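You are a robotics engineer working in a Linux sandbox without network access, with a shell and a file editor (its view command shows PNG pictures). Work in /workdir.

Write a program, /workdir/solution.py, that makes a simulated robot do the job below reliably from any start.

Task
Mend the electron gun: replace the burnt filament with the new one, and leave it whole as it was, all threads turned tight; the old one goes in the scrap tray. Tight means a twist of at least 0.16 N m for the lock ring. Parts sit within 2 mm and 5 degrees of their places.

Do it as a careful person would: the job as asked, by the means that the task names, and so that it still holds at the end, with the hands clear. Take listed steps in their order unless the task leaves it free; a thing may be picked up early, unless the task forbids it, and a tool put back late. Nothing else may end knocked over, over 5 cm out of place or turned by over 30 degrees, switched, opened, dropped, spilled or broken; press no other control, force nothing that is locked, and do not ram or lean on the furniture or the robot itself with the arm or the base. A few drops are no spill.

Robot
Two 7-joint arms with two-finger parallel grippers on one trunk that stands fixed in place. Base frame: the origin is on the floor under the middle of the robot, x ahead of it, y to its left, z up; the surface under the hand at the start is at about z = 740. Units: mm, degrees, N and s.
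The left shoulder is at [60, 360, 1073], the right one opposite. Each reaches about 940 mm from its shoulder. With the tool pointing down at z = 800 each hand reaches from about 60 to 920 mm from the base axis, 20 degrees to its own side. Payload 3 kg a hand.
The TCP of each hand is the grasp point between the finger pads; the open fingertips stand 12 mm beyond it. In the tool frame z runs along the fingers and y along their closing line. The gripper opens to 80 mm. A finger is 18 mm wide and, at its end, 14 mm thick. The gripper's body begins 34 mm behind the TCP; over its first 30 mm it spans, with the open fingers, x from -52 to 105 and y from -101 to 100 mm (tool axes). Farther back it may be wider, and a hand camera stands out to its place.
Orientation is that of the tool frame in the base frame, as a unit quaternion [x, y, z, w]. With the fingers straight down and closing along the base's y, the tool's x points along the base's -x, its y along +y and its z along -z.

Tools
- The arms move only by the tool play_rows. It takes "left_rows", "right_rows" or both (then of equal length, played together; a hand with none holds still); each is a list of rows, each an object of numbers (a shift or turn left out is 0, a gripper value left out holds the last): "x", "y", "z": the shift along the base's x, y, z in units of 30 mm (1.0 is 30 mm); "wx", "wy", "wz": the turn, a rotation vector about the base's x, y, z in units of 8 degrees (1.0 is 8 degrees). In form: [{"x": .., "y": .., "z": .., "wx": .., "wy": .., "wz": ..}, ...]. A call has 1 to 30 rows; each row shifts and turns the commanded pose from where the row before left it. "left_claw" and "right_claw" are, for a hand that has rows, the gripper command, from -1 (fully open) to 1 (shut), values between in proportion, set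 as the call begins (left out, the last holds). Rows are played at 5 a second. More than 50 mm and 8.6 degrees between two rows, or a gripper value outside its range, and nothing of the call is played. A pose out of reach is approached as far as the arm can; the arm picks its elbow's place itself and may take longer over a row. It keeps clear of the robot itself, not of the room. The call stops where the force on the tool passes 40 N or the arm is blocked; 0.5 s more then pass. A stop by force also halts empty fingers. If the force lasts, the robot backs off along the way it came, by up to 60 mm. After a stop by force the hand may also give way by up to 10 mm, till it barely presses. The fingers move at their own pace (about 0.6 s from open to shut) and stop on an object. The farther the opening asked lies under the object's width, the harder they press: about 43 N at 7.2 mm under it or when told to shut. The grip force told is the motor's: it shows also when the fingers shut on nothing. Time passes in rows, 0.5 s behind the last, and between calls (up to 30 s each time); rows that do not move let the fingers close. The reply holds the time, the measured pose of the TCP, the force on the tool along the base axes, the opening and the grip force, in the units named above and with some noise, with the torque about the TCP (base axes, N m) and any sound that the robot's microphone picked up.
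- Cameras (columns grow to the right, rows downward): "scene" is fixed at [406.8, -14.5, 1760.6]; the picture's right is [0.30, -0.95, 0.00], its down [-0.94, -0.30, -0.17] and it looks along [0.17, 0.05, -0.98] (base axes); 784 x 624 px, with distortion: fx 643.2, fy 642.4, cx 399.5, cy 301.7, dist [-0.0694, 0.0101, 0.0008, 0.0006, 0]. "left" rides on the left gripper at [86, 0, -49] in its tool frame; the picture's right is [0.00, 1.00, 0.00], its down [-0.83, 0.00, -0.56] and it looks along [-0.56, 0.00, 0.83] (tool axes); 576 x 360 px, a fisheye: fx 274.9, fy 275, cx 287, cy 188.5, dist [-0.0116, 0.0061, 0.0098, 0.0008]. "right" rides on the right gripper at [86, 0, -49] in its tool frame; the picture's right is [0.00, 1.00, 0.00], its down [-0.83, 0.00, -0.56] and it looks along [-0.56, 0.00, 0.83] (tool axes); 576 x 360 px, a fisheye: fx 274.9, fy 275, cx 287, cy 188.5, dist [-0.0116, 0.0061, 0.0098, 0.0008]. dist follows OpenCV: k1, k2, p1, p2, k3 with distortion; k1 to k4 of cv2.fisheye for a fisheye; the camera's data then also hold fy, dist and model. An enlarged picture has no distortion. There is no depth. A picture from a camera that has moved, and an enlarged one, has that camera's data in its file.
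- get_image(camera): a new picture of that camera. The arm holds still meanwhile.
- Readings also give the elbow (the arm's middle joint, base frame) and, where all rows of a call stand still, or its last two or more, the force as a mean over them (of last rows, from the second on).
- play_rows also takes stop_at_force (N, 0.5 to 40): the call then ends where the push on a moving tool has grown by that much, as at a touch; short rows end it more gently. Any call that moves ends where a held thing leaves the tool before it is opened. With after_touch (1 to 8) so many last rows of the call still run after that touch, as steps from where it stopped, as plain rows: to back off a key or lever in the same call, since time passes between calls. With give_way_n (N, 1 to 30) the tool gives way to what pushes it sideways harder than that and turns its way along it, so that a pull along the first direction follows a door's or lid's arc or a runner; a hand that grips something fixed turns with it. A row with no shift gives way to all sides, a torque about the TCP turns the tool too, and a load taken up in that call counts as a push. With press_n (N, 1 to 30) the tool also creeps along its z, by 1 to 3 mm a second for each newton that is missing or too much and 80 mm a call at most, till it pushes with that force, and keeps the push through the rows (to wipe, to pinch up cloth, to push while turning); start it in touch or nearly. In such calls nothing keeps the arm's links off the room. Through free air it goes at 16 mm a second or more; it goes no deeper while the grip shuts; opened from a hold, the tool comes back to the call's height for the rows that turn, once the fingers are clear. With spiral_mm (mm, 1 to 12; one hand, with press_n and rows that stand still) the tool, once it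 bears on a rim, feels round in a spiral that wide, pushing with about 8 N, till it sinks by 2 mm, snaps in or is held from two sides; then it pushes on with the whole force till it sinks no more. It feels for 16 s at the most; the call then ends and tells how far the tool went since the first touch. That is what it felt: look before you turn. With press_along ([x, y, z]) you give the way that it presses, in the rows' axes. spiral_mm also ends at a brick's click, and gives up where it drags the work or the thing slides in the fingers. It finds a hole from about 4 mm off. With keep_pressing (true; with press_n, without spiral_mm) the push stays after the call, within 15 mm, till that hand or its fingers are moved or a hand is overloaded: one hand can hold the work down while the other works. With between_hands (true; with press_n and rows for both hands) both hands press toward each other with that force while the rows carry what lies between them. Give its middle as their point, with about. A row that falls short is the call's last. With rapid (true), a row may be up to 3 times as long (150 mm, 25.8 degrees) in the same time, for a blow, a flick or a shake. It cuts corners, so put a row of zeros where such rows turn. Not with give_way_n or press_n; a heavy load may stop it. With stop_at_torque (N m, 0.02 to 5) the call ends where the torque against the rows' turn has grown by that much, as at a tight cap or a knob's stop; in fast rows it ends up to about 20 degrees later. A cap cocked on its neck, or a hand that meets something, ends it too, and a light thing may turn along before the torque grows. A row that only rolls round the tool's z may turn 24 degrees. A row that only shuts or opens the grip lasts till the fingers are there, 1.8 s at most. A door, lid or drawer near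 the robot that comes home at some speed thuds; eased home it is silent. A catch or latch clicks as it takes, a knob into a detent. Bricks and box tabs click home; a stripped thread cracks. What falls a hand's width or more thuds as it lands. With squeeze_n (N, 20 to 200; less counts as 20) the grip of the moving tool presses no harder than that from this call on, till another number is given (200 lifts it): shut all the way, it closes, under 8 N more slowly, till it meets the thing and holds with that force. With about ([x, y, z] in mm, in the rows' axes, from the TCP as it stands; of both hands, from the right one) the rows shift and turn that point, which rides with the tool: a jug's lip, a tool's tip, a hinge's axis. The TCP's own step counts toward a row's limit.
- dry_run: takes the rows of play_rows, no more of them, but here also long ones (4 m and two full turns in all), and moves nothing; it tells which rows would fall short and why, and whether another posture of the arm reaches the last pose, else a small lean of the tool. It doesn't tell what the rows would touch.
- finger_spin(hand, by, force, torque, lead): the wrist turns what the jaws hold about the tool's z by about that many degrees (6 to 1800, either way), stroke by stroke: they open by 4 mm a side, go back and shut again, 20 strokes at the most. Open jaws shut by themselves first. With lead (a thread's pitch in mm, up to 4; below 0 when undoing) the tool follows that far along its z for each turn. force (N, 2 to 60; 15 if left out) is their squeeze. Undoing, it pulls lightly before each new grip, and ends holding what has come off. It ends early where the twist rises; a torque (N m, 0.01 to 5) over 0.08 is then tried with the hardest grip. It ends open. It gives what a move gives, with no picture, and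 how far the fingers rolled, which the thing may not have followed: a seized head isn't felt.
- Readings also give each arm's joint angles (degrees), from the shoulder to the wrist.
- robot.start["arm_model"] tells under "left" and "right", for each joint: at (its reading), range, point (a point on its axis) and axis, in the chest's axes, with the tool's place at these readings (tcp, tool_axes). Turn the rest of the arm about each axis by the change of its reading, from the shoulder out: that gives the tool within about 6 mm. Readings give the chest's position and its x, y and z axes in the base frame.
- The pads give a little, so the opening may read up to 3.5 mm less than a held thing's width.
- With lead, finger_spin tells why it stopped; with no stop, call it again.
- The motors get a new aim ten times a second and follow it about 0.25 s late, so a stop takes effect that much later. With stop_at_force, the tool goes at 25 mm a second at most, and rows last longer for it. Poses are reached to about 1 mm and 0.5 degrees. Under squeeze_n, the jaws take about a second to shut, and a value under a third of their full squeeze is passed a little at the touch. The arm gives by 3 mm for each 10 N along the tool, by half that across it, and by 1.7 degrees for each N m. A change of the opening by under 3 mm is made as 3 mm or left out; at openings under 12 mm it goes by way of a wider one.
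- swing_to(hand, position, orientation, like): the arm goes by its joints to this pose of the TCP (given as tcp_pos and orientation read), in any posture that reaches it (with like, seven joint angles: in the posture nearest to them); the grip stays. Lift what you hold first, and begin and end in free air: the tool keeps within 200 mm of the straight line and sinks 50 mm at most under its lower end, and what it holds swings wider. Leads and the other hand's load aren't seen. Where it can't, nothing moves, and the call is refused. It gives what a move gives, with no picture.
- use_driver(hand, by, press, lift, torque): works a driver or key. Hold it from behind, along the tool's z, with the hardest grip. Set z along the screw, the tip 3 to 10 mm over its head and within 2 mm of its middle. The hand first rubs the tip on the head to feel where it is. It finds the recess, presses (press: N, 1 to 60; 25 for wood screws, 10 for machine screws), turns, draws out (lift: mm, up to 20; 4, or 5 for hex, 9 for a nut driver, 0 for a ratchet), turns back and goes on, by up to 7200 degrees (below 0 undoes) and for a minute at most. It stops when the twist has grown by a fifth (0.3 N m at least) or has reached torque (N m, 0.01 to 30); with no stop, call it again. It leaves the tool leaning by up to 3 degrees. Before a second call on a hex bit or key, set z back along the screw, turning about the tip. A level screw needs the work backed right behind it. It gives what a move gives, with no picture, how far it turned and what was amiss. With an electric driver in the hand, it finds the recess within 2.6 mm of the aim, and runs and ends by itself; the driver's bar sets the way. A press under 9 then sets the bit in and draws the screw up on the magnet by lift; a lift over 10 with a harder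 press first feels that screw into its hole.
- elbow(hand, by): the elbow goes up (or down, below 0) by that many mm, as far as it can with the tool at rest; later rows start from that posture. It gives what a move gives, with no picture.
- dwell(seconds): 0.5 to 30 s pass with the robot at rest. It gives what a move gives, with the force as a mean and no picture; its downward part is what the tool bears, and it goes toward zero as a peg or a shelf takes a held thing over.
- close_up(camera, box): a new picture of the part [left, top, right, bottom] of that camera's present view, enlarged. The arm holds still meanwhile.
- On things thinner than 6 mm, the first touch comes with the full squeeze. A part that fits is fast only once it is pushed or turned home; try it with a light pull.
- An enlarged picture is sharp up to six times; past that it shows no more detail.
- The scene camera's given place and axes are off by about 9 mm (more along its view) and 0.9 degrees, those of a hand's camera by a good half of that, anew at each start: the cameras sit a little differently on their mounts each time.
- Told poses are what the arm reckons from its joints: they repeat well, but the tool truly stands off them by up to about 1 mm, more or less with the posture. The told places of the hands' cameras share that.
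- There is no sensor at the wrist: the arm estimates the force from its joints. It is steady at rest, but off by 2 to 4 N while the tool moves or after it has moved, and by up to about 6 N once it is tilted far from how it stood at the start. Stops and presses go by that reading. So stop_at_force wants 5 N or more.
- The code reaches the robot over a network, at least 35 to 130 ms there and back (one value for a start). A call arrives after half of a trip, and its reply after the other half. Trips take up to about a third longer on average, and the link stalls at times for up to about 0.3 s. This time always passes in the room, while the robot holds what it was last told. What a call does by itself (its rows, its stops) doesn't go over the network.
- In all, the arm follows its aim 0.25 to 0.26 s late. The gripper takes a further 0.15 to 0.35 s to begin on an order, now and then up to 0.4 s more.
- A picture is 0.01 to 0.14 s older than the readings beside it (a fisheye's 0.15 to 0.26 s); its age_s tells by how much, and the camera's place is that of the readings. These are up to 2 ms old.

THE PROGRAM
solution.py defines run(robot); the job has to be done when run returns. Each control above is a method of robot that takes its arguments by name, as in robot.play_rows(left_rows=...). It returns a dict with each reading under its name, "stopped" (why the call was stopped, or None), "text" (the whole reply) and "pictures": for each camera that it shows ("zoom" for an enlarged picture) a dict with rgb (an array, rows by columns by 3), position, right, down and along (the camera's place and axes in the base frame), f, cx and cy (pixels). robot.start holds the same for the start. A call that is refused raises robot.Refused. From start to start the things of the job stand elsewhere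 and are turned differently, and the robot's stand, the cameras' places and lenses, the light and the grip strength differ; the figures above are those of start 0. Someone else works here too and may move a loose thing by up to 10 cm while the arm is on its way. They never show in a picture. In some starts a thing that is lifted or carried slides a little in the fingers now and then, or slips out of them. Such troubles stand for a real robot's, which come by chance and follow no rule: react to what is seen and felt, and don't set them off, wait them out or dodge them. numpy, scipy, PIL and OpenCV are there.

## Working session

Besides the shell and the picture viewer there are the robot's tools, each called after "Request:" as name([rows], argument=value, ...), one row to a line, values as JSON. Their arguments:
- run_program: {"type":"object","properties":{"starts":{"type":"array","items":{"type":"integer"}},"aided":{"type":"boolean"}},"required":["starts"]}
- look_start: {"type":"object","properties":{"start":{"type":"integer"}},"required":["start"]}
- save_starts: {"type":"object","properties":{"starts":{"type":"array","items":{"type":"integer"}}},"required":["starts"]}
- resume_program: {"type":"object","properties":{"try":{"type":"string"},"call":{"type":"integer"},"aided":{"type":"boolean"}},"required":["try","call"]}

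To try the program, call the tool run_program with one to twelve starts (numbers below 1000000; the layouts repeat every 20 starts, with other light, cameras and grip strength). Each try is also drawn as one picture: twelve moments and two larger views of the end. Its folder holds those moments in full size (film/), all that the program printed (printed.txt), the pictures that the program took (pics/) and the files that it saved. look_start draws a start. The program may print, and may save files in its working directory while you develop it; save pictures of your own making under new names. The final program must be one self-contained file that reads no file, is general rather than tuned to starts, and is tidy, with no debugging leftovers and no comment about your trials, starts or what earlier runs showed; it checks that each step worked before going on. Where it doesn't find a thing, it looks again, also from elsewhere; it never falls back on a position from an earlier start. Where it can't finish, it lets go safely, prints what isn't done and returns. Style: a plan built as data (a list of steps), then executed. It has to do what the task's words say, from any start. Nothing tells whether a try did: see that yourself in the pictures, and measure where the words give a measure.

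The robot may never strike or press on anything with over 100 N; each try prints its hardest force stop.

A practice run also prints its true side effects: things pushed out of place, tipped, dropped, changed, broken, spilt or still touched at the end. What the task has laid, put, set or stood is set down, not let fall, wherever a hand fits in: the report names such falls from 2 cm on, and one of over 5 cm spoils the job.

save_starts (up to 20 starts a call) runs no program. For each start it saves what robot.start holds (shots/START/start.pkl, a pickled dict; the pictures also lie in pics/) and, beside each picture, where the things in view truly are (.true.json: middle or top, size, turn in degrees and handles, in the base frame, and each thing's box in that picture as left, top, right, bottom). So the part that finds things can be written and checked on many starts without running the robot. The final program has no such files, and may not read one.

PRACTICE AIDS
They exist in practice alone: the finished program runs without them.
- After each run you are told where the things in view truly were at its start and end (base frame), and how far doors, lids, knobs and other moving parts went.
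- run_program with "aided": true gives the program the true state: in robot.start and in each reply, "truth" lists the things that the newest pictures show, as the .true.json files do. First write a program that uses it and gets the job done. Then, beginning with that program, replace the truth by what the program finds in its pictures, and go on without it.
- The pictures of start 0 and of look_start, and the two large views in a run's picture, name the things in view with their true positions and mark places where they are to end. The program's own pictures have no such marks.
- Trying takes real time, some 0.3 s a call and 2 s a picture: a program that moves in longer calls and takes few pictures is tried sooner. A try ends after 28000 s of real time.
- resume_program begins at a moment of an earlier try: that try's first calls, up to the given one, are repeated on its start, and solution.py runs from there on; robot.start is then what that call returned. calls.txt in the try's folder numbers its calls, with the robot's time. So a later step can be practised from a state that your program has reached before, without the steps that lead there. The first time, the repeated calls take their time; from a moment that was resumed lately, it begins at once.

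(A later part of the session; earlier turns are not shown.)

```bash
cd /workdir; cat src/d_parts.py src/e_table.py src/f_arm.py
```

```text
# ---------------------------------------------------------------- the parts

@dataclass(frozen=True)
class Colour:
    """Bounds on how much brighter, warmer and greener than the mat a thing looks, as log ratios."""
    bright: tuple
    warm: tuple
    green: tuple

    def matches(self, tints):
        low, high = np.array([self.bright, self.warm, self.green]).T
        return ((tints > low) & (tints < high)).all(-1)


MAT = Colour((-0.9, 0.5), (-0.2, 0.12), (-0.08, 0.08))
RED = Colour((-2.0, 0.5), (0.7, 4.0), (-2.0, -0.2))
YELLOW = Colour((-1.6, 0.8), (0.55, 4.0), (0.12, 2.0))
BLUE = Colour((-1.5, 0.5), (-3.0, -0.25), (-1.0, -0.08))
PALE = Colour((-0.35, 1.0), (0.12, 0.6), (-0.12, 0.12))
GREY = Colour((-0.8, 1.0), (0.1, 0.6), (-0.12, 0.12))
DARK = Colour((-3.0, -0.6), (0.0, 1.0), (-0.2, 0.25))


@dataclass(frozen=True, eq=False)
class Part:
    name: str
    shape: Turned
    colour: Colour
    seat: float             # height of its foot over the socket when it is home
    entry: float            # from this height over its seat on, the gun guides it
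    band: float             # height over its foot at which it is gripped
    width: float            # its diameter there
    depth: float            # how far beyond the TCP that band is held
    spare: float = 0.0      # how far the fingertips may pass its foot on the gun
    pitch: float = 0.0      # of its thread
    two_sided: bool = False

    @property
    def opening(self):
        return 2 * self.shape.radius + 14


GUN_HEIGHT = 84.0           # from the table to the socket
GUN = Turned([(0, -74), (50, -74), (50, -60.5), (21, -60.5), (21, 0), (0, 0)])
SOCKET = Turned([(0, -1), (22, -1), (21.3, 0), (0, 0)], bores=[(-5.5, 2.6, 0), (5.5, 2.6, 0)])
FILAMENT = Turned([(0, 0), (13.5, 0), (14, 0.5), (14, 8.4), (13.4, 9), (10, 9), (10, 12), (9, 13), (0, 13)],
                  rods=[(-5.5, 1.2, -7, 0), (5.5, 1.2, -7, 0), (-3.5, 0.9, 13, 19), (3.5, 0.9, 13, 19)])

NEW_FILAMENT = Part("new filament", FILAMENT, PALE, seat=0, entry=6.5, band=4.5, width=28, depth=9)
BURNT_FILAMENT = Part("burnt filament", FILAMENT, DARK, seat=0, entry=6.5, band=4.5, width=28, depth=9)
SPACER = Part("spacer ring",
              Turned([(11.3, 0), (15.2, 0), (16, 0.8), (16, 8.2), (15.2, 9), (11.3, 9), (10.5, 8.2), (10.5, 0.8)]),
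              YELLOW, seat=9, entry=2.5, band=4.5, width=32, depth=8.5, spare=7, two_sided=True)
CUP = Part("grid cup",
           Turned([(17, 0), (22, 0), (22, 2.8), (19, 2.8), (19, 25), (18.2, 26), (0.9, 31), (0.9, 29), (17, 24)]),
           GREY, seat=0, entry=7, band=14, width=38, depth=6)
RING = Part("lock ring",
            Turned([(23.6, 0), (26, 0), (27, 0.6), (27, 14.4), (26, 16), (19.75, 16), (19.75, 12.5), (23.6, 12.5)]),
            YELLOW, seat=-9, entry=7, band=8, width=54, depth=5.5, spare=10, pitch=1.5)
COVER = Part("dust cover",
             Turned([(20, 0), (22.5, 0), (22.5, 27.5), (21, 29), (0, 29), (0, 26.5), (20, 26.5)]),
             RED, seat=7, entry=8, band=14, width=45, depth=4)


# ---------------------------------------------------------------- the table

TRAY_SIZE, TRAY_HEIGHT, TRAY_FLOOR = np.array([120.0, 90.0]), 26.0, 4.0


def disc(radius):
    ticks = np.arange(-int(radius), int(radius) + 1)
    return (np.hypot(*np.meshgrid(ticks, ticks)) <= radius).astype(np.float32)


def largest(mask):
    labels, count = ndimage.label(mask)
    return labels == 1 + np.argmax(np.bincount(labels.ravel(), minlength=2)[1:])


class Survey:
    """What some overviews show of the table, on a grid of cells."""

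    CELL = 3.0
    CORNER = np.array([150.0, -600.0])
    PLACES = CORNER + CELL * np.moveaxis(np.indices((300, 440)), 0, -1)

    def __init__(self, views, z):
        self.views, self.z = views, z
        self.usable = [self.usable_pixels(view) for view in views]
        self.tints = [self.tints_of(view, usable) for view, usable in zip(views, self.usable)]

    @staticmethod
    def usable_pixels(view):
        """The pixels within the lens's circle that lie above the hand's own fingers."""
        rows, columns = np.indices(view.rgb.shape[:2])
        fingertips = view.pixels(view.tool([Pads.FRONT, 0, 18]))[1]
        return (rows < fingertips) & (np.hypot(columns - view.centre[0], rows - view.centre[1]) < view.focal[0])

    @staticmethod
    def tints_of(view, usable):
        r, g, b = np.moveaxis(np.log(cv2.GaussianBlur(view.rgb.astype(np.float32), (0, 0), 1) + 8), -1, 0)
        tints = np.dstack([(r + g + b) / 3, r - b, g - (r + b) / 2])
        bluish = usable & (tints[..., 1] < np.percentile(tints[usable, 1], 50))
        tints -= np.median(tints[bluish], 0)
        mat = (usable & MAT.matches(tints)).astype(np.float32)
        weight = cv2.GaussianBlur(mat, (0, 0), 20)[..., None]
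        return tints - cv2.GaussianBlur(tints * mat[..., None], (0, 0), 20) / (weight + 0.02)

    def share(self, colour, height):
        """For each cell, the share of the views that show a colour at some height over it."""
        points = np.dstack([self.PLACES, np.full(self.PLACES.shape[:2], self.z + height)])
        hits = seen = 0.0
        for view, usable, tints in zip(self.views, self.usable, self.tints):
            masks = np.dstack([usable & colour.matches(tints), usable]).astype(np.float32)
            found = cv2.remap(masks, view.pixels(points).astype(np.float32), None, cv2.INTER_LINEAR)
            hits, seen = hits + found[..., 0], seen + found[..., 1]
        return hits / np.maximum(seen, 1)

    def spots(self, colour, radius, height, allowed=True):
        """(score, place) of the round spots of a colour, the clearest first."""
        share = self.share(colour, height).astype(np.float32)
        inner, middle, outer = (cv2.filter2D(share, -1, disc(r / self.CELL)) for r in (radius, radius + 7, radius + 16))
        areas = [disc(r / self.CELL).sum() for r in (radius, radius + 7, radius + 16)]
        score = (inner / areas[0] - (outer - middle) / (areas[2] - areas[1])) * allowed
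        found = []
        while score.max() > 0.15 and len(found) < 4:
            place = self.PLACES[np.unravel_index(score.argmax(), score.shape)]
            found.append((score.max(), level(place, self.z)))
            score[self.distance(place) < radius + 15] = 0
        return found

    def distance(self, place):
        return apart(self.PLACES, place)

    def gun(self):
        """The place of the gun, known by its red cover."""
        spots = self.spots(RED, COVER.shape.radius, GUN_HEIGHT + COVER.seat + COVER.shape.top)
        if not spots or spots[0][0] < 0.5:
            raise Trouble("the gun is not in sight")
        return spots[0][1]

    def tray(self):
        """The scrap tray's pose, with its x along the long side."""
        mask = ndimage.binary_fill_holes(largest(ndimage.binary_opening(self.share(YELLOW, 16) > 0.6)))
        if not 0.6 < mask.sum() * self.CELL**2 / TRAY_SIZE.prod() < 1.5:
            raise Trouble("the scrap tray is not in sight")
        centre, (length, breadth), yaw = cv2.minAreaRect(self.PLACES[mask].astype(np.float32))
        return Pose(level(centre, self.z), turn(Z, yaw + 90 * (length < breadth)))


class Table:
    """The free mat, and how high the gun's stand and the other things on it rise."""

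    def __init__(self, survey, gun):
        self.survey, self.z, self.tray = survey, survey.z, survey.tray()
        self.free = largest(ndimage.binary_opening(survey.share(MAT, 0) > 0.2))
        from_gun = survey.distance(gun)
        outline = cv2.convexHull(cv2.findNonZero(self.free.astype(np.uint8)))
        self.top = cv2.fillConvexPoly(np.zeros(self.free.shape, np.uint8), outline, 1) > 0
        taken = ~self.free & (np.cumsum(self.top, 0) > 2) & (self.over_tray(Survey.PLACES) > 8)
        holder = taken & (survey.share(BLUE, 10) > 0.3)
        other = ndimage.binary_opening(taken & ~holder & (from_gun > 98))
        labels, _ = ndimage.label(other)
        self.tall = other & (np.bincount(labels.ravel())[labels] * Survey.CELL**2 > 80**2)
        # The leaflet is the only tall thing, and it leans away from the robot.
        lean = 3 * Survey.CELL * ndimage.maximum_filter1d(np.cumsum(self.tall, 0), 21, axis=1)
        self.loose = other & ~self.tall
        self.heights = np.select([from_gun < 26, from_gun < 52, self.tall, holder, taken & (from_gun <= 98)],
                                 [GUN_HEIGHT, 24, np.minimum(lean, 270), 14, 11])

    def over_tray(self, points):
        """How far points lie outside the tray's outline (below 0: inside it)."""
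        return (np.abs((points[..., :2] - self.tray.p[:2]) @ self.tray.R[:2, :2]) - TRAY_SIZE / 2).max(-1)

    def explain(self, place, radius):
        """Strikes the loose thing at some place from the map, now that it is known for a part."""
        near = self.loose & (self.survey.distance(place) < radius)
        self.loose, self.free = self.loose & ~near, self.free | near

    def likely_places(self, part, others):
        """Where something of a part's colour and size lies, apart from some other things."""
        allowed = ndimage.binary_erosion(self.top, iterations=4) & ~ndimage.binary_erosion(self.tall, iterations=2)
        for place, radius in others:
            allowed &= self.survey.distance(place) > radius
        return [place for _, place in self.survey.spots(part.colour, part.shape.radius, 13, allowed)]

    def room(self):
        """For each cell, how far the free mat reaches round it; tall things count as nearer."""
        free = np.pad(self.free & (self.over_tray(Survey.PLACES) > 3), 1)
        return np.minimum(Survey.CELL * ndimage.distance_transform_edt(free)[1:-1, 1:-1],
                          Survey.CELL * ndimage.distance_transform_edt(self.heights < 60) - 70)

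    def ground(self, points):
        """The height of whatever lies under some points."""
        i, j = np.clip(np.round((points[..., :2] - Survey.CORNER) / Survey.CELL).astype(int),
                       0, np.array(self.free.shape) - 1).T
        outside = self.over_tray(points)
        tray = np.select([outside < -7, outside < 3], [TRAY_FLOOR, TRAY_HEIGHT])
        return self.z + np.maximum(np.maximum(self.heights[i, j], 30 * self.loose[i, j]), tray)


# ---------------------------------------------------------------- the arms

HIGH = 1080.0               # the TCP's height for moves over everything
WRIST, WRIST_OFFSET, ARM_LENGTH = 207.0, 88.0, 719.0
ROLL_MIDDLE, ROLL_RANGE = -45.0, 164.0


def finger_points(opening):
    return np.array([(x, side * (opening / 2 + y), z) for side in (-1, 1) for x in (-9, 0, 9)
                     for y, z in ((0, 12), (7, 12), (14, 12), (0, -5), (18, -5), (28, -18))])


BODY_POINTS = np.concatenate(
    [[(x, y, -34) for x in np.linspace(-52, 105, 9) for y in np.linspace(-101, 101, 11) if x < 55 or abs(y) < 65]]
    + [ring_points(12) * 70 - Z * z for z in (110, 170, 230)])


def told_camera(picture):
    axes = np.array([picture["right"], picture["down"], picture["along"]]).T
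    return Pose(np.array(picture["position"], float), Rotation.from_matrix(axes).as_matrix())


def row_between(a, b):
    step = np.r_[(b.p - a.p) / 30, rotvec(b.R @ a.R.T) / 8]
    return dict(zip(("x", "y", "z", "wx", "wy", "wz"), step.tolist()))


class Arm:
    """One arm with its camera. aim is the pose that it was last sent to."""

    def __init__(self, robot, hand, readings):
        self.robot, self.hand, self.readings = robot, hand, readings
        self.side = 1 if hand == "left" else -1
        self.shoulder = np.add(readings["chest position"], readings["arm_model"][hand]["point"][1])
        self.rest = Pose(np.array([380, 520 * self.side, HIGH]), downward(0))
        self.aim = self.tcp
        self.lens = readings["pictures"][hand]
        self.told_mount = self.tcp.inverse() @ told_camera(self.lens)
        self.mount = None

    @property
    def tcp(self):
        return Pose(np.array(self.readings[self.hand + "_tcp_pos"], float),
                    Rotation.from_quat(self.readings[self.hand + "_orientation"]).as_matrix())

    @property
    def opening(self):
        return self.readings[self.hand + "_gripper_width"]

    def call(self, control, **arguments):
        try:
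            reply = getattr(self.robot, control)(**arguments)
        except self.robot.Refused as refusal:
            raise Trouble(f"{control} was refused: {refusal}") from refusal
        self.readings.update(reply)
        return reply

    def bearing(self, pose):
        return heading(pose.p - WRIST * pose.axis - self.shoulder)

    def spare_reach(self, pose):
        """How much farther the arm could stretch at a pose."""
        span = pose.p - WRIST * pose.axis - self.shoulder
        along = span @ pose.axis
        return ARM_LENGTH - np.hypot(along, np.linalg.norm(span - along * pose.axis) - WRIST_OFFSET)

    def reaches(self, place):
        return self.spare_reach(Pose(place + 15 * Z, downward(0))) > 15

    def spare_roll(self, pose):
        """About how far the last joint is from its limits at a pose."""
        roll = self.side * (heading(pose.R[:, 1]) - 90 - self.bearing(pose))
        return ROLL_RANGE - abs(wrap(roll - ROLL_MIDDLE))

    def leg(self, start, goal, step, turn_step=8.0):
        """Evenly spaced poses up to a goal, rolling the way round that the last joint allows."""
        lean = swing(start.axis, goal.axis)
        twist = rotvec((lean @ start.R).T @ goal.R)[2]
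        roll = (self.readings[self.hand + "_joint angles"][6] - ROLL_MIDDLE
                - self.side * (twist + wrap(self.bearing(goal) - self.bearing(start))))
        twist += self.side * (roll - wrap(roll))
        turned = np.hypot(angle(start.axis, goal.axis), twist)
        count = max(1, int(np.ceil(max(np.linalg.norm(goal.p - start.p) / step, turned / turn_step))))
        return [Pose(start.p + t * (goal.p - start.p), turn(rotvec(lean), t) @ start.R @ turn(Z, t * twist))
                for t in np.arange(1, count + 1) / count]

    def can_reach(self, goal):
        poses = [self.aim] + self.leg(self.aim, goal, 150, 30)
        reply = self.robot.dry_run(**{self.hand + "_rows": list(map(row_between, poses, poses[1:]))})
        return "every row is in reach" in reply["text"]

    def play(self, poses, settle=False, opening=None, **options):
        """Moves through some poses. Tells whether a touch that was asked for ended the move."""
        if opening is not None:
            options[self.hand + "_claw"] = 1 - opening / 40
        poses = list(poses) + poses[-1:] * 2 * settle
        rows = list(map(row_between, [self.aim] + poses, poses))
        for first in range(0, len(rows), 30):
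            stopped = self.call("play_rows", **{self.hand + "_rows": rows[first:first + 30]}, **options)["stopped"]
            if stopped:
                self.aim = self.tcp
                if "as much as was asked" in stopped:
                    return True
                raise Trouble(stopped)
        goal, reached = poses[-1], self.tcp
        lag, twist = reached.p - goal.p, rotvec(reached.R @ goal.R.T)
        if np.linalg.norm(lag) > 6 or np.linalg.norm(twist) > 4:
            self.aim = reached
            raise Trouble(f"the {self.hand} hand fell short of its aim")
        self.aim = Pose(goal.p + 0.3 * lag, turn(twist, 0.3) @ goal.R)
        return False

    def move(self, goal, step=40.0, **options):
        return self.play(self.leg(self.aim, goal, step), **options)

    def rise(self, by, step=20.0, **options):
        return self.move(self.aim.shifted(Z * by), step, **options)

    def feel(self, goal, force=8.0):
        """Moves slowly, and slower yet at the end, until it is at a goal or touches something."""
        way = goal.p - self.aim.p
        near = goal.shifted(-unit(way) * min(8, np.linalg.norm(way)))
        return self.play(self.leg(self.aim, near, 4) + self.leg(near, goal, 1.2), stop_at_force=force)

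    def grip(self, opening):
        self.play([self.aim], opening=opening, squeeze_n=40)

    def spin(self, **arguments):
        """Turns what lies between the fingers, and tells why that stopped."""
        stopped = self.call("finger_spin", hand=self.hand, **arguments)["stopped"]
        self.aim = self.tcp
        return stopped or ""

    def view(self, picture, screens=()):
        tool = told_camera(picture) @ self.told_mount.inverse()
        return View(picture, tool @ (self.mount or self.told_mount), [(Pads(self.opening), tool), *screens])

    def overview(self):
        return self.view(self.call("get_image", camera=self.hand)["pictures"][self.hand])

    def close_up(self, point, radius, screens=()):
        whole = View(self.lens, self.tcp @ (self.mount or self.told_mount))
        size = np.array(whole.rgb.shape[1::-1])
        half = np.clip(radius * whole.scale(point), 48, size[1] / 2)
        centre = np.clip(whole.pixels(point), half, size - half)
        reply = self.call("close_up", camera=self.hand, box=np.r_[centre - half, centre + half].tolist())
        return self.view(reply["pictures"]["zoom"], screens)

    def calibrate(self):
        """Finds how the camera sits on the tool."""
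        self.grip(30)
        view = self.close_up(self.tcp.p, 44)
        fit = fit_mount(view.within(view.tool), self.opening)
        if fit.share < 0.5:
            raise Trouble(f"the {self.hand} camera does not show its finger pads clearly")
        self.mount = fit.pose
```

```bash
cd /workdir; cat src/g_job.py
```

```text
# ---------------------------------------------------------------- the job

TABLE_GUESS = 740.0
SURE, FAIR = 0.42, 0.33     # shares of a drawing's edges that one picture, or a pair, has to show
HOVER = 45.0                # from so high over a grasp the part is looked at
YAWS = np.arange(0, 360, 15.0)
TWIST = 0.35                # N m, with a good margin over what counts as tight


def leans(best, step):
    """Leans of the tool in even steps from the best one, as far as the hand may ever go."""
    return [lean for lean in best + step * np.arange(-80, 81) if -56 < lean < 37]


class Job:
    """What is known of the work, and the skills that change it."""

    def __init__(self, robot):
        readings = dict(robot.start)
        self.arms = [Arm(robot, hand, readings) for hand in HANDS]
        self.arm = self.fitter = self.arms[0]   # the arm at work, and the one that works on the gun
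        self.table = self.socket = None
        self.poses = {}                         # of the parts that lie somewhere
        self.missing = {}                       # for each other part, the ground where it was last
        self.held = self.in_hand = None         # the part in the hand, and its pose in the tool's frame
        self.shunned = []                       # tool poses that have failed
        self.surveys = 0

    # ------------------------------------------------------------ moving

    def ground(self, points, but=None):
        heights = self.table.ground(points)
        for part, pose in self.poses.items():
            if part is not but:
                hull, middle = pose(part.shape.hull), pose(part.shape.middle)
                over = apart(points, middle) < apart(hull, middle).max() + 2
                heights[over] = np.maximum(heights[over], hull[:, 2].max())
        return heights

    def sunk(self, tools, points, but=None):
        """For each pose of the tool, how deep some points that ride with it lie in the things around."""
        places = np.array([tool(points) for tool in tools])
        return (self.ground(places.reshape(-1, 3), but).reshape(len(tools), -1) - places[..., 2]).max(1)

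    def choose(self, options, opening, but=None):
        """Of some (cost, tool pose) options, the best that has room and that the arm can take."""
        costs, tools = zip(*options)
        arm, costs = self.arm, np.array(costs, float)
        for points, margin, weight in ((finger_points(opening), 0.6, 10), (BODY_POINTS, 4, 10),
                                       (finger_points(opening + 10) * [1.5, 1, 1], 0, 0.3),
                                       (BODY_POINTS * [1.15, 1.15, 1], 4, 0.05)):
            costs += weight * np.maximum(self.sunk(tools, points, but) + margin, 0)
        costs += [2 * max(12 - arm.spare_reach(tool), 0) + max(25 - arm.spare_roll(tool), 0)
                  + 0.01 * max(90 - arm.spare_roll(tool), 0) + 0.02 * tool.turn_to(arm.aim) for tool in tools]

        def like(pose, degrees):
            return np.array([tool.turn_to(pose) < degrees and apart(tool.p, pose.p) < 15 for tool in tools])

        for pose in self.shunned:
            costs += 20 * like(pose, 20)
        for _ in range(15):
            best = tools[costs.argmin()]
            if arm.can_reach(best):
                return best
            costs += 1000 * like(best, 8)
        raise Trouble(f"the {arm.hand} hand finds no way there")

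    def travel(self, goal, opening=None):
        """Goes to a pose, over the things between but no higher than it takes."""
        arm = self.arm
        points = [finger_points(arm.opening), finger_points(opening or arm.opening), BODY_POINTS]
        if self.held:
            points.append(self.in_hand(self.held.shape.hull))
        step = 30 if self.held else 45
        for floor in np.arange(self.table.z, HIGH, 8):
            up, over = (Pose(level(pose.p, max(pose.p[2], floor)), pose.R) for pose in (arm.aim, goal))
            if self.sunk([up] + arm.leg(up, over, 20), np.concatenate(points)).max() < -10:
                break
        poses = arm.leg(up, over, step)
        if up.p[2] > arm.aim.p[2]:
            poses = arm.leg(arm.aim, up, step) + [up] + poses
        if over.p[2] > goal.p[2]:
            poses += [over] + arm.leg(over, goal, step / 2)
        arm.play(poses, settle=not self.held, opening=opening)

    def withdraw(self, arm):
        if np.linalg.norm(arm.aim.p - arm.rest.p) > 10:
            up = Pose(level(arm.aim.p, HIGH), arm.aim.R)
            arm.play(arm.leg(arm.aim, up, 45) + arm.leg(up, arm.rest, 45))

    def use(self, arm):
        if arm is not self.arm:
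            self.withdraw(self.arm)
            self.arm = arm

    def arm_for(self, place, wanted):
        if wanted.reaches(place):
            return wanted
        return min(self.arms, key=lambda arm: apart(arm.shoulder, place))

    # ------------------------------------------------------------ looking

    def survey(self):
        """Maps the table from above, each time from other places."""
        back, aside = [(0, 0), (50, 80), (-50, -70)][self.surveys % 3]
        self.surveys += 1
        views = []
        for arm in sorted(self.arms, key=lambda arm: arm is self.arm):
            self.use(arm)
            for x, y, lean in ((400, 120, -15), (560, 250, 0)):
                stand = Pose(np.array([x - back, 50 + arm.side * (y + aside), HIGH]), downward(0, lean))
                arm.rise(HIGH - arm.aim.p[2], 45)
                arm.move(stand, 45, settle=True)
                if arm.mount is None:
                    arm.calibrate()
                views.append(arm.overview())
        survey = Survey(views, self.table.z if self.table else TABLE_GUESS)
        self.table = Table(survey, self.socket.p if self.socket else survey.gun())
        for part, pose in self.poses.items():
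            self.table.explain(pose(part.shape.middle), part.shape.size + 12)

    def close_up(self, point, radius, but=None):
        screens = [(part.shape, pose) for part, pose in self.poses.items() if part is not but]
        screens += [(GUN, self.socket)] if self.socket else []
        return self.arm.close_up(point, radius, [screen for screen in screens if apart(screen[1].p, point) < 100])

    def two_views(self, point, radius, opening):
        """Close-ups of a point from two sides."""
        views = []
        for _ in range(2):
            options = []
            for R in (downward(yaw, lean) for yaw in YAWS for lean in (0, -20, 15)):
                for height in (55, 80, 110):
                    tool = Pose(point - height * R[:, 2], R)
                    sight = point + np.outer(np.arange(0.2, 1, 0.1), tool(self.arm.mount.p) - point)
                    cost = 0.2 * height + 0.3 * angle(R[:, 2], -Z) + 30 * (self.ground(sight) > sight[:, 2] + 10).any()
                    options.append((cost + sum(max(85 - tool.turn_to(view.tool), 0) for view in views), tool))
            self.travel(self.choose(options, opening + 10), opening)
            views.append(self.close_up(point, radius))
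        return views

    def accept(self, part, fit, views, least):
        """Notes where a part lies, if a fit is good enough."""
        if fit.share < least or part.shape is FILAMENT and (views[0].shade(FILAMENT, fit.pose) < 0.4) != (part.colour is DARK):
            return False
        pose = fit_spin(part.shape, fit.pose, views).pose if part.shape.rods else fit.pose
        if part.two_sided and pose.tilt > 90:
            pose = pose @ Pose(Z * part.shape.top, turn(X, 180))
        self.poses[part] = pose
        self.missing.pop(part, None)
        self.table.explain(pose(part.shape.middle), part.shape.size + 12)
        return True

    def confirm(self, part):
        """Looks whether a part lies as it is thought to, and notes it as missing if not."""
        guess = self.poses[part]
        middle = guess(part.shape.middle)
        views = [self.close_up(middle, part.shape.size + 13, but=part)]
        if self.accept(part, fit_near(part.shape, guess, views), views, SURE):
            return True
        del self.poses[part]
        self.missing[part] = level(middle, guess(part.shape.hull)[:, 2].min())
        return False

    def examine(self, part, ground):
        """Looks for a part that lies any way up at some place."""
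        self.use(self.arm_for(ground, self.arm))
        views = self.two_views(ground + Z * (part.shape.middle[2] + 6), part.shape.size + 22, part.opening)
        return self.accept(part, fit_any_way(part.shape, ground, views), views, FAIR)

    def likely_places(self, part):
        others = [(pose.p, other.shape.radius + 8) for other, pose in self.poses.items()]
        return self.table.likely_places(part, others + [(self.socket.p, 32)])

    def hiding_places(self):
        """Places on the gun's stand and in the tray, where colours tell little."""
        foot = level(self.socket.p, self.table.z)
        return [*(foot + 37 * ring_points(8) + 24 * Z), *(foot + 66 * ring_points(12) + 10 * Z),
                *self.table.tray(grid(30, 15, 0, 15)[::2] + TRAY_FLOOR * Z)]

    def search(self, part):
        """Finds a missing part: where it was last, or else wherever it may be on the table."""
        last = self.missing[part]
        if self.examine(part, last):
            return
        self.survey()
        hiding = sorted(self.hiding_places(), key=lambda place: apart(place, last))[:14]
        if not any(self.examine(part, place) for place in self.likely_places(part) + hiding):
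            raise Trouble(f"the {part.name} is nowhere to be seen")

    def find(self, part):
        if part not in self.poses or not self.confirm(part):
            self.search(part)

    def check_grip(self):
        if self.arm.opening < 3:
            raise Trouble(f"the {self.held.name} has left the hand")

    def held_well(self):
        """Measures how the part sits in the hand, and tells whether it can go on the gun like that."""
        self.check_grip()
        part, arm = self.held, self.arm
        view = arm.close_up((arm.tcp @ self.in_hand)(part.shape.middle), part.shape.size + 12)
        view = view.within(view.tool)
        fit = fit_held(part.shape, self.in_hand, view)
        if fit.share < FAIR:
            return False
        self.in_hand = fit_spin(part.shape, fit.pose, [view]).pose if part.shape.rods else fit.pose
        fingertips = self.in_hand.inverse()(finger_points(arm.opening))[:, 2].min()
        return (angle(self.in_hand.axis, -Z) < 8 and fingertips > 0.3 - part.spare
                and abs(arm.opening - part.width) < 4)

    def seat(self, part):
        return self.socket.shifted(Z * part.seat)

    def on_gun(self, part, over_seat):
        """Whether a part sits straight on the gun, at most so high over its seat."""
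        pose, seat = self.poses[part], self.seat(part)
        return apart(pose.p, seat.p) < 2 and pose.tilt < 4 and -2 < pose.p[2] - seat.p[2] < over_seat

    # ------------------------------------------------------------ handling

    def grasps(self, part):
        """Options to grip a part across its axis, as nearly from its top as can be."""
        pose = self.poses[part]
        if min(pose.tilt, 180 - pose.tilt) < 5:
            pins = heading(pose.R[:, 0]) if part.shape.rods else 0
            ways = [(pins + yaw, lean, 5 * (bool(part.shape.rods) and yaw % 180 not in (30, 150)))
                    for yaw in YAWS for lean in leans(0, 5)]
        else:
            ways = [(heading(side * pose.axis), lean, 0) for side in (1, -1) for lean in leans(-side * pose.tilt, 2)]
        for yaw, lean, cost in ways:
            R = downward(yaw, lean)
            askew = angle(-R[:, 2], pose.axis)
            for extra, (depth, raised) in enumerate(((part.depth, 0), (9, 0), (9, 1.5), (9, 3))):
                yield (cost + askew + 10 * (askew > 6) + 2.5 * extra,
                       Pose(pose(Z * part.band) - depth * R[:, 2] + raised * Z, R))

    def straddle(self, part):
        """Brings the open fingers round a part. Tells whether it was there."""
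        arm = self.arm
        grasp = self.choose(self.grasps(part), part.opening, but=part)
        for _ in range(3):
            self.travel(grasp.shifted(Z * HOVER), part.opening)
            if not self.confirm(part):
                return False
            grasp = self.choose(self.grasps(part), part.opening, but=part)
            if grasp.turn_to(arm.aim) < 12:
                break
        else:
            self.travel(grasp.shifted(Z * HOVER))
        arm.move(grasp.shifted(Z * 35))
        if arm.feel(grasp) and arm.tcp.p[2] > grasp.p[2] + 2.5:
            self.shunned.append(grasp)
            raise Trouble(f"the fingers met something beside the {part.name}")
        return True

    def unscrew(self, part):
        for _ in range(5):
            if "come off" in self.arm.spin(by=-1800, force=25, lead=-part.pitch):
                return
        self.arm.grip(part.opening)
        raise Trouble(f"the {part.name} does not come off its thread")

    def pick(self, part):
        arm = self.arm
        if not self.straddle(part):
            return
        in_hand = arm.tcp.inverse() @ self.poses[part]
        if part.pitch and self.on_gun(part, part.entry):
            self.unscrew(part)
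        arm.grip(0)
        if not part.width - 5 < arm.opening < 2 * part.shape.radius + 3:
            arm.grip(part.opening)
            raise Trouble(f"the fingers missed the {part.name}")
        del self.poses[part]
        self.held, self.in_hand = part, in_hand.shifted(-Y * in_hand(Z * part.band)[1])
        arm.rise(self.sunk([arm.aim], self.in_hand(part.shape.hull))[0] + 18, 8)

    def release(self):
        """Opens the fingers, backs off and looks how the part has settled."""
        self.check_grip()
        part, self.held = self.held, None
        self.poses[part] = self.arm.tcp @ self.in_hand
        self.arm.grip(part.opening)
        self.arm.rise(HOVER, 15, settle=True)
        self.find(part)

    def placings(self, place):
        """Options to stand the held part on some place: upright if it can be, else on its side."""
        hull, middle = self.in_hand(self.held.shape.hull), self.in_hand(self.held.shape.middle)
        axis = self.in_hand.axis
        for lean in leans(-np.degrees(np.arctan2(axis[0], -axis[2])), 3):
            R = downward(0, lean)
            tilt, depth = angle(R @ axis, Z), (hull @ R[2]).min()
            for yaw in YAWS:
                R = downward(yaw, lean)
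                yield tilt if tilt < 42 else 50 + abs(tilt - 90), Pose(place - level(R @ middle, depth), R)

    def set_down(self, place):
        goal = self.choose(self.placings(place), self.held.opening)
        self.travel(goal.shifted(Z * 18))
        self.check_grip()
        if self.arm.feel(goal.shifted(-Z), 6) and self.arm.tcp.p[2] > goal.p[2] + 4:
            self.shunned.append(goal)
            raise Trouble(f"the {self.held.name} touched something too early")
        self.release()

    def free_place(self, need, arms):
        """A place near the hand with so much free mat round it, well within reach of some arms."""
        distance = self.table.survey.distance
        room = np.minimum(self.table.room(), distance(self.socket.p) - 100)
        for part, pose in self.poses.items():
            room = np.minimum(room, distance(pose.p) - part.shape.size - 60 * (part is NEW_FILAMENT))
        for tool in self.shunned:
            room = np.minimum(room, distance(tool.p))
        score = 10 * np.minimum(room, need) - distance(self.arm.tcp.p) - 10 * np.maximum(330 - Survey.PLACES[..., 0], 0)
        for arm in arms:
            score -= 10 * np.maximum(distance(arm.shoulder) - 780 + need, 0)
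        return level(Survey.PLACES[np.unravel_index(score.argmax(), score.shape)], self.table.z)

    def fetch(self, part, arm, upright):
        """Gets a part into some hand: by way of the table if it has to change hands or be turned up."""
        for _ in range(14):
            if not self.held:
                if part not in self.poses:
                    self.search(part)
                at_gun = apart(self.poses[part].p, self.socket.p) < 20
                self.use(self.fitter if at_gun else self.arm_for(self.poses[part].p, arm))
                self.pick(part)
                continue
            well = self.held_well()
            if self.arm is arm and (well or not upright):
                return
            self.set_down(self.free_place(80 if well else 130, {self.arm, arm}))
        raise Trouble(f"the {part.name} cannot be got into the hand the right way up")

    # ------------------------------------------------------------ the steps

    def find_things(self):
        self.socket, self.poses = None, {}
        self.withdraw(self.arm)
        self.survey()
        gun = self.table.survey.gun()
        self.fitter = self.arm_for(gun, self.arms[0])
        self.use(self.fitter)
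        self.poses[COVER] = Pose(gun + Z * (GUN_HEIGHT + COVER.seat))
        self.travel(self.choose(self.grasps(COVER), COVER.opening, but=COVER).shifted(Z * HOVER), COVER.opening)
        if not self.confirm(COVER) and not self.examine(COVER, self.missing[COVER]):
            raise Trouble("the gun is not where it seemed to be")
        self.socket = Pose(self.poses[COVER].p - Z * COVER.seat)
        self.table.survey.z = self.socket.p[2] - GUN_HEIGHT
        self.table = Table(self.table.survey, self.socket.p)
        places = self.likely_places(NEW_FILAMENT)
        if not places:
            raise Trouble("the new filament is not in sight")
        self.poses[NEW_FILAMENT] = Pose(places[0] - Z * FILAMENT.hull[:, 2].min())
        self.poses.update({part: self.seat(part) for part in (BURNT_FILAMENT, SPACER, CUP, RING)})

    def lay_aside(self, part):
        self.fetch(part, self.fitter, upright=False)
        self.set_down(self.free_place(60, {self.arm}))
        if apart(self.poses[part].p, self.socket.p) < 70:
            raise Trouble(f"the {part.name} is still at the gun")

    def look_at_tray(self):
        self.travel(Pose(self.table.tray.p + [-25, 0, 140], downward(0)))
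        self.arm.rise(0, settle=True)
        self.table.tray = Survey([self.arm.overview()], self.table.z).tray()

    def scrap(self, part):
        self.fetch(part, self.arm_for(self.table.tray.p, self.fitter), upright=False)
        self.look_at_tray()
        self.set_down(self.table.tray(TRAY_FLOOR * Z))
        self.look_at_tray()
        hull = self.poses[part](part.shape.hull)
        if self.table.over_tray(hull).max() > 0 or hull[:, 2].min() > self.table.z + TRAY_FLOOR + 5:
            raise Trouble(f"the {part.name} does not lie in the tray")

    def find_socket(self):
        self.use(self.fitter)
        views = self.two_views(self.socket.p, 34, NEW_FILAMENT.opening)
        for view in views:
            del view.screens[1:]
        top = fit_near(SOCKET, self.socket, views)
        holes = fit_spin(SOCKET, Pose(top.pose.p), views)
        if min(top.share, holes.share) < FAIR:
            raise Trouble("the socket's holes are not to be seen")
        pose = refine(SOCKET, holes.pose, views, [1, 1, 1, 0.01, 0.01, 3], details=True)
        self.socket = Pose(pose.p, turn(Z, heading(pose.R[:, 0])))

    def seatings(self, part):
        for spin in (0, 180) if part.shape.rods else YAWS:
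            yield 0, Pose(self.seat(part).p, self.socket.R @ turn(Z, spin)) @ self.in_hand.inverse()

    def put_on(self, part):
        self.fetch(part, self.fitter, upright=True)
        arm = self.arm
        goal = self.choose(self.seatings(part), part.opening)
        clear = Z * (self.sunk([goal], self.in_hand(np.r_[part.shape.hull, [[0, 0, 0]]]))[0] + 12)
        self.travel(goal.shifted(clear))
        if not self.held_well():
            raise Trouble(f"the {part.name} has shifted in the hand")
        goal = self.choose(self.seatings(part), part.opening)
        self.travel(goal.shifted(clear))
        arm.feel(goal.shifted(-2 * Z), 7)
        self.check_grip()
        if arm.tcp.p[2] - goal.p[2] > part.entry:
            raise Trouble(f"the {part.name} does not go on")
        self.release()
        if not self.on_gun(part, part.entry if part.pitch else 1.5):
            raise Trouble(f"the {part.name} does not sit in its place")

    def tighten(self, part):
        if self.held or part not in self.poses or not self.on_gun(part, part.entry):
            self.put_on(part)
        if not self.straddle(part):
            raise Trouble(f"the {part.name} is not on the gun")
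        stopped = ""
        for _ in range(5):
            stopped = stopped or self.arm.spin(by=1800, force=20, lead=part.pitch, torque=TWIST)
        self.arm.grip(part.opening)
        self.arm.rise(HOVER, 15, settle=True)
        self.find(part)
        if not self.on_gun(part, 1.5):
            self.pick(part)
            raise Trouble(f"the {part.name} has not gone down its thread")
        if "rose to the torque" not in stopped:
            raise Trouble(f"the {part.name} is not tight")

    def stand_clear(self):
        for arm in self.arms:
            self.withdraw(arm)

    # ------------------------------------------------------------ mishaps

    def recover(self):
        """Backs off after a mishap, and notes a part that has left the hand."""
        arm = self.arm
        arm.rise(min(35, HIGH - arm.aim.p[2]), 12)
        if self.held and arm.opening < 3:
            part, self.held = self.held, None
            over_gun = apart(arm.tcp.p, self.socket.p) < 20
            self.missing[part] = self.seat(part).p if over_gun else level(arm.tcp.p, self.table.z)

    def let_go(self):
        """Leaves the work safely: what is held is set down, and the hands go clear."""
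        for _ in range(3):
            try:
                self.recover()
                if self.held:
                    self.set_down(self.free_place(60, {self.arm}))
                return self.stand_clear()
            except Trouble as trouble:
                print(f"While letting go: {trouble}")
```

```bash
cd /workdir; cat src/h_plan.py hooks.py dv.py; ls runs runs/013_start62
```

```text
# ---------------------------------------------------------------- the plan

PLAN = [
    ("find the gun, the scrap tray and the new filament", Job.find_things),
    ("take off the dust cover", Job.lay_aside, COVER),
    ("unscrew the lock ring and take it off", Job.lay_aside, RING),
    ("take off the grid cup", Job.lay_aside, CUP),
    ("take off the spacer ring", Job.lay_aside, SPACER),
    ("put the burnt filament in the scrap tray", Job.scrap, BURNT_FILAMENT),
    ("find the holes of the socket", Job.find_socket),
    ("plug in the new filament", Job.put_on, NEW_FILAMENT),
    ("put back the spacer ring", Job.put_on, SPACER),
    ("put back the grid cup", Job.put_on, CUP),
    ("put back the lock ring", Job.put_on, RING),
    ("turn the lock ring tight", Job.tighten, RING),
    ("put back the dust cover", Job.put_on, COVER),
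    ("take the hands clear", Job.stand_clear),
]
ATTEMPTS = 7


def carry_out(job, words, skill, *parts):
    """Tries a step until its own checks pass."""
    for attempt in range(ATTEMPTS):
        try:
            if attempt:
                job.recover()
            skill(job, *parts)
            job.shunned.clear()
            return True
        except Trouble as trouble:
            print(f"Trying to {words}: {trouble}")
    return False


def run(robot):
    job = Job(robot)
    for index, step in enumerate(PLAN):
        if not carry_out(job, *step):
            job.let_go()
            print("Not done: " + "; ".join(words for words, *_ in PLAN[index:]))
            return
        print(f"Done: {step[0]}")


# ================= development hooks (not part of the final program)
import pickle as _pk, time as _time
np.set_printoptions(precision=1,suppress=True,linewidth=200)
_S={'n':0,'job':None}
def _t(): return '%6.1f'%_S['job'].arms[0].readings['clock']
def _wrap(cls,name):
    def deco(f):
        old=getattr(cls,name) if cls else globals()[name]
        def new(*a,**k): return f(old,*a,**k)
        setattr(cls,name,new) if cls else globals().__setitem__(name,new)
    return deco
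@_wrap(Job,'__init__')
def _(old,s,r): old(s,r); _S['job']=s
@_wrap(Arm,'call')
def _(old,s,c,**k):
    r=old(s,c,**k)
    if c not in('get_image','close_up'):
        extra=[x for x in r['text'].split('\n') if not x.startswith(('left_','right_','chest','clock','stopped','stops so')) and 'joints allow' not in x]
        if extra or r['stopped']: print(_t(),'    !',c,(r['stopped'] or '')[:70],extra,s.tcp.p,s.opening,r[s.hand+'_force'])
    return r
@_wrap(Arm,'view')
def _(old,s,p,*a):
    v=old(s,p,*a); _S['n']+=1; q=dict(p); q['rgb']=cv2.imencode('.png',p['rgb'][...,::-1])[1]
    _pk.dump((q,(v.camera.p,v.camera.R),(v.tool.p,v.tool.R),s.opening,s.hand,{k.name:(P.p,P.R) for k,P in _S['job'].poses.items()}),open('w%03d.pkl'%_S['n'],'wb'))
    return v
@_wrap(Arm,'can_reach')
def _(old,s,g):
    r=old(s,g)
    if not r: print(_t(),'    cannot reach',g.p,_ori(g),round(s.spare_reach(g)),round(s.spare_roll(g)))
    return r
def _ori(g): return 'yaw %.0f lean %.0f'%(heading(g.R[:,1])-90,np.degrees(np.arctan2(-g.R[2,0],-g.R[2,2])))
def _tr(name):
    for t in _S['job'].arms[0].readings.get('truth',[]):
        if t['name']==name: return 'truth %s %s'%(t['centre'],t['tilt'])
    return ''
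@_wrap(None,'fit_mount')
def _(old,v,o):
    f=old(v,o); print(_t(),'  mount w%d'%_S['n'],f.pose.p,round(f.share,2)); return f
@_wrap(Survey,'spots')
def _(old,s,*a):
    r=old(s,*a); print(_t(),'  spots w%d'%_S['n'],[(round(float(x),2),p[:2].tolist()) for x,p in r]); return r
@_wrap(Survey,'tray')
def _(old,s):
    r=old(s); print(_t(),'  tray w%d'%_S['n'],r.p,round(heading(r.R[:,0])),_tr('scrap tray')); return r
@_wrap(Job,'accept')
def _(old,s,part,fit,views,least):
    r=old(s,part,fit,views,least); P=s.poses[part] if r else fit.pose
    print(_t(),'  %s w%d x%d'%('saw' if r else 'NO',_S['n'],len(views)),part.name,P(part.shape.middle),'tilt %.1f share %.2f'%(P.tilt,fit.share),
          'spin %.0f shade %.2f'%(heading(P.R[:,0]),views[0].shade(FILAMENT,P)) if part.shape.rods and fit.due else '',_tr(part.name)); return r
@_wrap(None,'fit_held')
def _(old,sh,g,v):
    f=old(sh,g,v); _S['held']=f.share,f.pose(sh.middle)-g(sh.middle); return f
@_wrap(Job,'held_well')
def _(old,s):
    r=old(s); H=s.in_hand
    print(_t(),'  held w%d'%_S['n'],s.held.name,r,H(Z*s.held.band),'askew %.1f share %.2f'%(angle(H.axis,-Z),_S['held'][0]),'moved',_S['held'][1],'w',s.arm.opening,'spin %.0f'%heading(H.R[:,0]) if s.held.shape.rods else ''); return r
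@_wrap(Arm,'feel')
def _(old,s,g,*a):
    r=old(s,g,*a); print(_t(),'  feel',s.hand,g.p,_ori(g),'touch' if r else '','off',s.tcp.p-g.p,'j7',s.readings[s.hand+'_joint angles'][6]); return r
@_wrap(None,'fit_spin')
def _(old,sh,*a):
    f=old(sh,*a); _S['spin']=f.share; return f
_fs=Job.find_socket
def _find_socket(s):
    try: _fs(s)
    finally: print(_t(),'  socket w%d'%_S['n'],s.socket.p,'spin %.1f share %.2f'%(heading(s.socket.R[:,0]),_S['spin']))
PLAN=[(w,_find_socket if f is _fs else f,*p) for w,f,*p in PLAN]
import pickle,glob,cv2,numpy as np
def load(f):
    if '*' in f: f=sorted(glob.glob(f))[0]
    p,r=pickle.load(open(f,'rb'))
    if p['rgb'].ndim<3: p['rgb']=cv2.imdecode(p['rgb'],1)[...,::-1].copy()
    return p,r
def sheet(ims,name='tmp/a.png',n=4,s=400):
    ims=[cv2.resize(i,(s,s),interpolation=cv2.INTER_AREA) for i in ims]
    while len(ims)%n: ims.append(ims[0]*0)
    cv2.imwrite(name,np.vstack([np.hstack(ims[k:k+n]) for k in range(0,len(ims),n)])[...,::-1])
from core import *
MOUNT=Pose(np.array([86,0,-49.]),np.array([[0,1,0],[-.8275,0,-.5615],[-.5615,0,.8275]]).T)
def told(p): return Pose(np.array(p['position'],float),Rotation.from_matrix(np.array([p['right'],p['down'],p['along']]).T).as_matrix())
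def draw(view,items,gamma=0.7,k=1,**which):
    im=(255*(view.rgb/255.)**gamma).astype('uint8'); im=cv2.resize(im,None,fx=k,fy=k,interpolation=cv2.INTER_CUBIC)
    for shape,pose in items:
        e=trace(shape,pose,view,**which)
        for u in e.pixels: cv2.circle(im,tuple(np.round(((u+.5)*k-.5)*16).astype(int)),12,(255,0,255),-1,cv2.LINE_AA,4)
    return im
np.set_printoptions(precision=2,suppress=True,linewidth=160)

_M={}
def mount(run,h='right'):
    if (run,h) not in _M:
        p,r=load(f'{run}/*fing30.pkl' if '010' in run else f'{run}/*{h}fing24.pkl'); _M[run,h]=fit_mount(View(p,MOUNT),r[h+'_gripper_width']).pose
    return _M[run,h]
def view(run,name,h='right'):
    p,r=load(f'{run}/*_{name}.pkl'); T=told(p)@MOUNT.inverse()
    return View(p,T@mount(run,h),[(Pads(r[h+'_gripper_width']),T)]),T,{t['name']:t for t in r.get('truth',[])}
import json
def truth(s):
    T={}
    for f in glob.glob(f'shots/{s%20}/**/*.true.json',recursive=True):
        j=json.load(open(f)); j=j if isinstance(j,list) else j.get('things',j)
        for t in j: T[t['name']]=t
    return T
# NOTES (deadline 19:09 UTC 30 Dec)
All 20 layouts were shown via save_starts (shots/N) -> no new layout left; use other start numbers & say so.
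Stack (table T=740): head top 824 dia44, 2 countersunk holes (11 apart, along base y, gun yaw always -90).
filament: pins 817-824, disc d28 824-833, boss d20 -837, posts -843, wire -847. spacer OD32 833-842. cup d38 flange44 824-855.
lock ring d54 815-831 (off after ~1350deg, finger_spin lead -1.5). cover d45 831-860. nothing was tight (no pull force) in start 0.
new filament on table: tilt0 (on pins) mostly; 43deg in layouts 7,15; 144deg in 0,10. gun x570-720,y0-200. right arm max reach 807 from shoulder.
picture replies carry no readings. joint7 range [-209,119]; right: +tool z turn = +j7; left mirrored.
stop_at_force w/ 20mm row onto table w/ fingertips -> 40N. use short rows.
lib0.py = exploration helpers. runs/007_start0 call 104 = gun fully stripped (right hand), 006 call 62 = cup off.
runs:
002_start0
003_start0
004_start0
005_start0
006_start0
007_start0
008_start0
009_start0
010_start21
010_start22
010_start27
010_start30
011_start40
011_start46
011_start47
011_start48
011_start55
012_start0
013_start62

runs/013_start62:
calls.txt
film
film.png
pics
printed.txt
solution.py
w001.pkl
w002.pkl
w003.pkl
w004.pkl
w005.pkl
w006.pkl
w007.pkl
w008.pkl
w009.pkl
w010.pkl
w011.pkl
w012.pkl
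w013.pkl
w014.pkl
w015.pkl
w016.pkl
w017.pkl
w018.pkl
w019.pkl
w020.pkl
w021.pkl
w022.pkl
w023.pkl
w024.pkl
w025.pkl
w026.pkl
w027.pkl
w028.pkl
w029.pkl
w030.pkl
w031.pkl
w032.pkl
w033.pkl
w034.pkl
w035.pkl
w036.pkl
w037.pkl
w038.pkl
w039.pkl
w040.pkl
w041.pkl
w042.pkl
w043.pkl
w044.pkl
w045.pkl
w046.pkl
w047.pkl
w048.pkl
w049.pkl
w050.pkl
w051.pkl
w052.pkl
```

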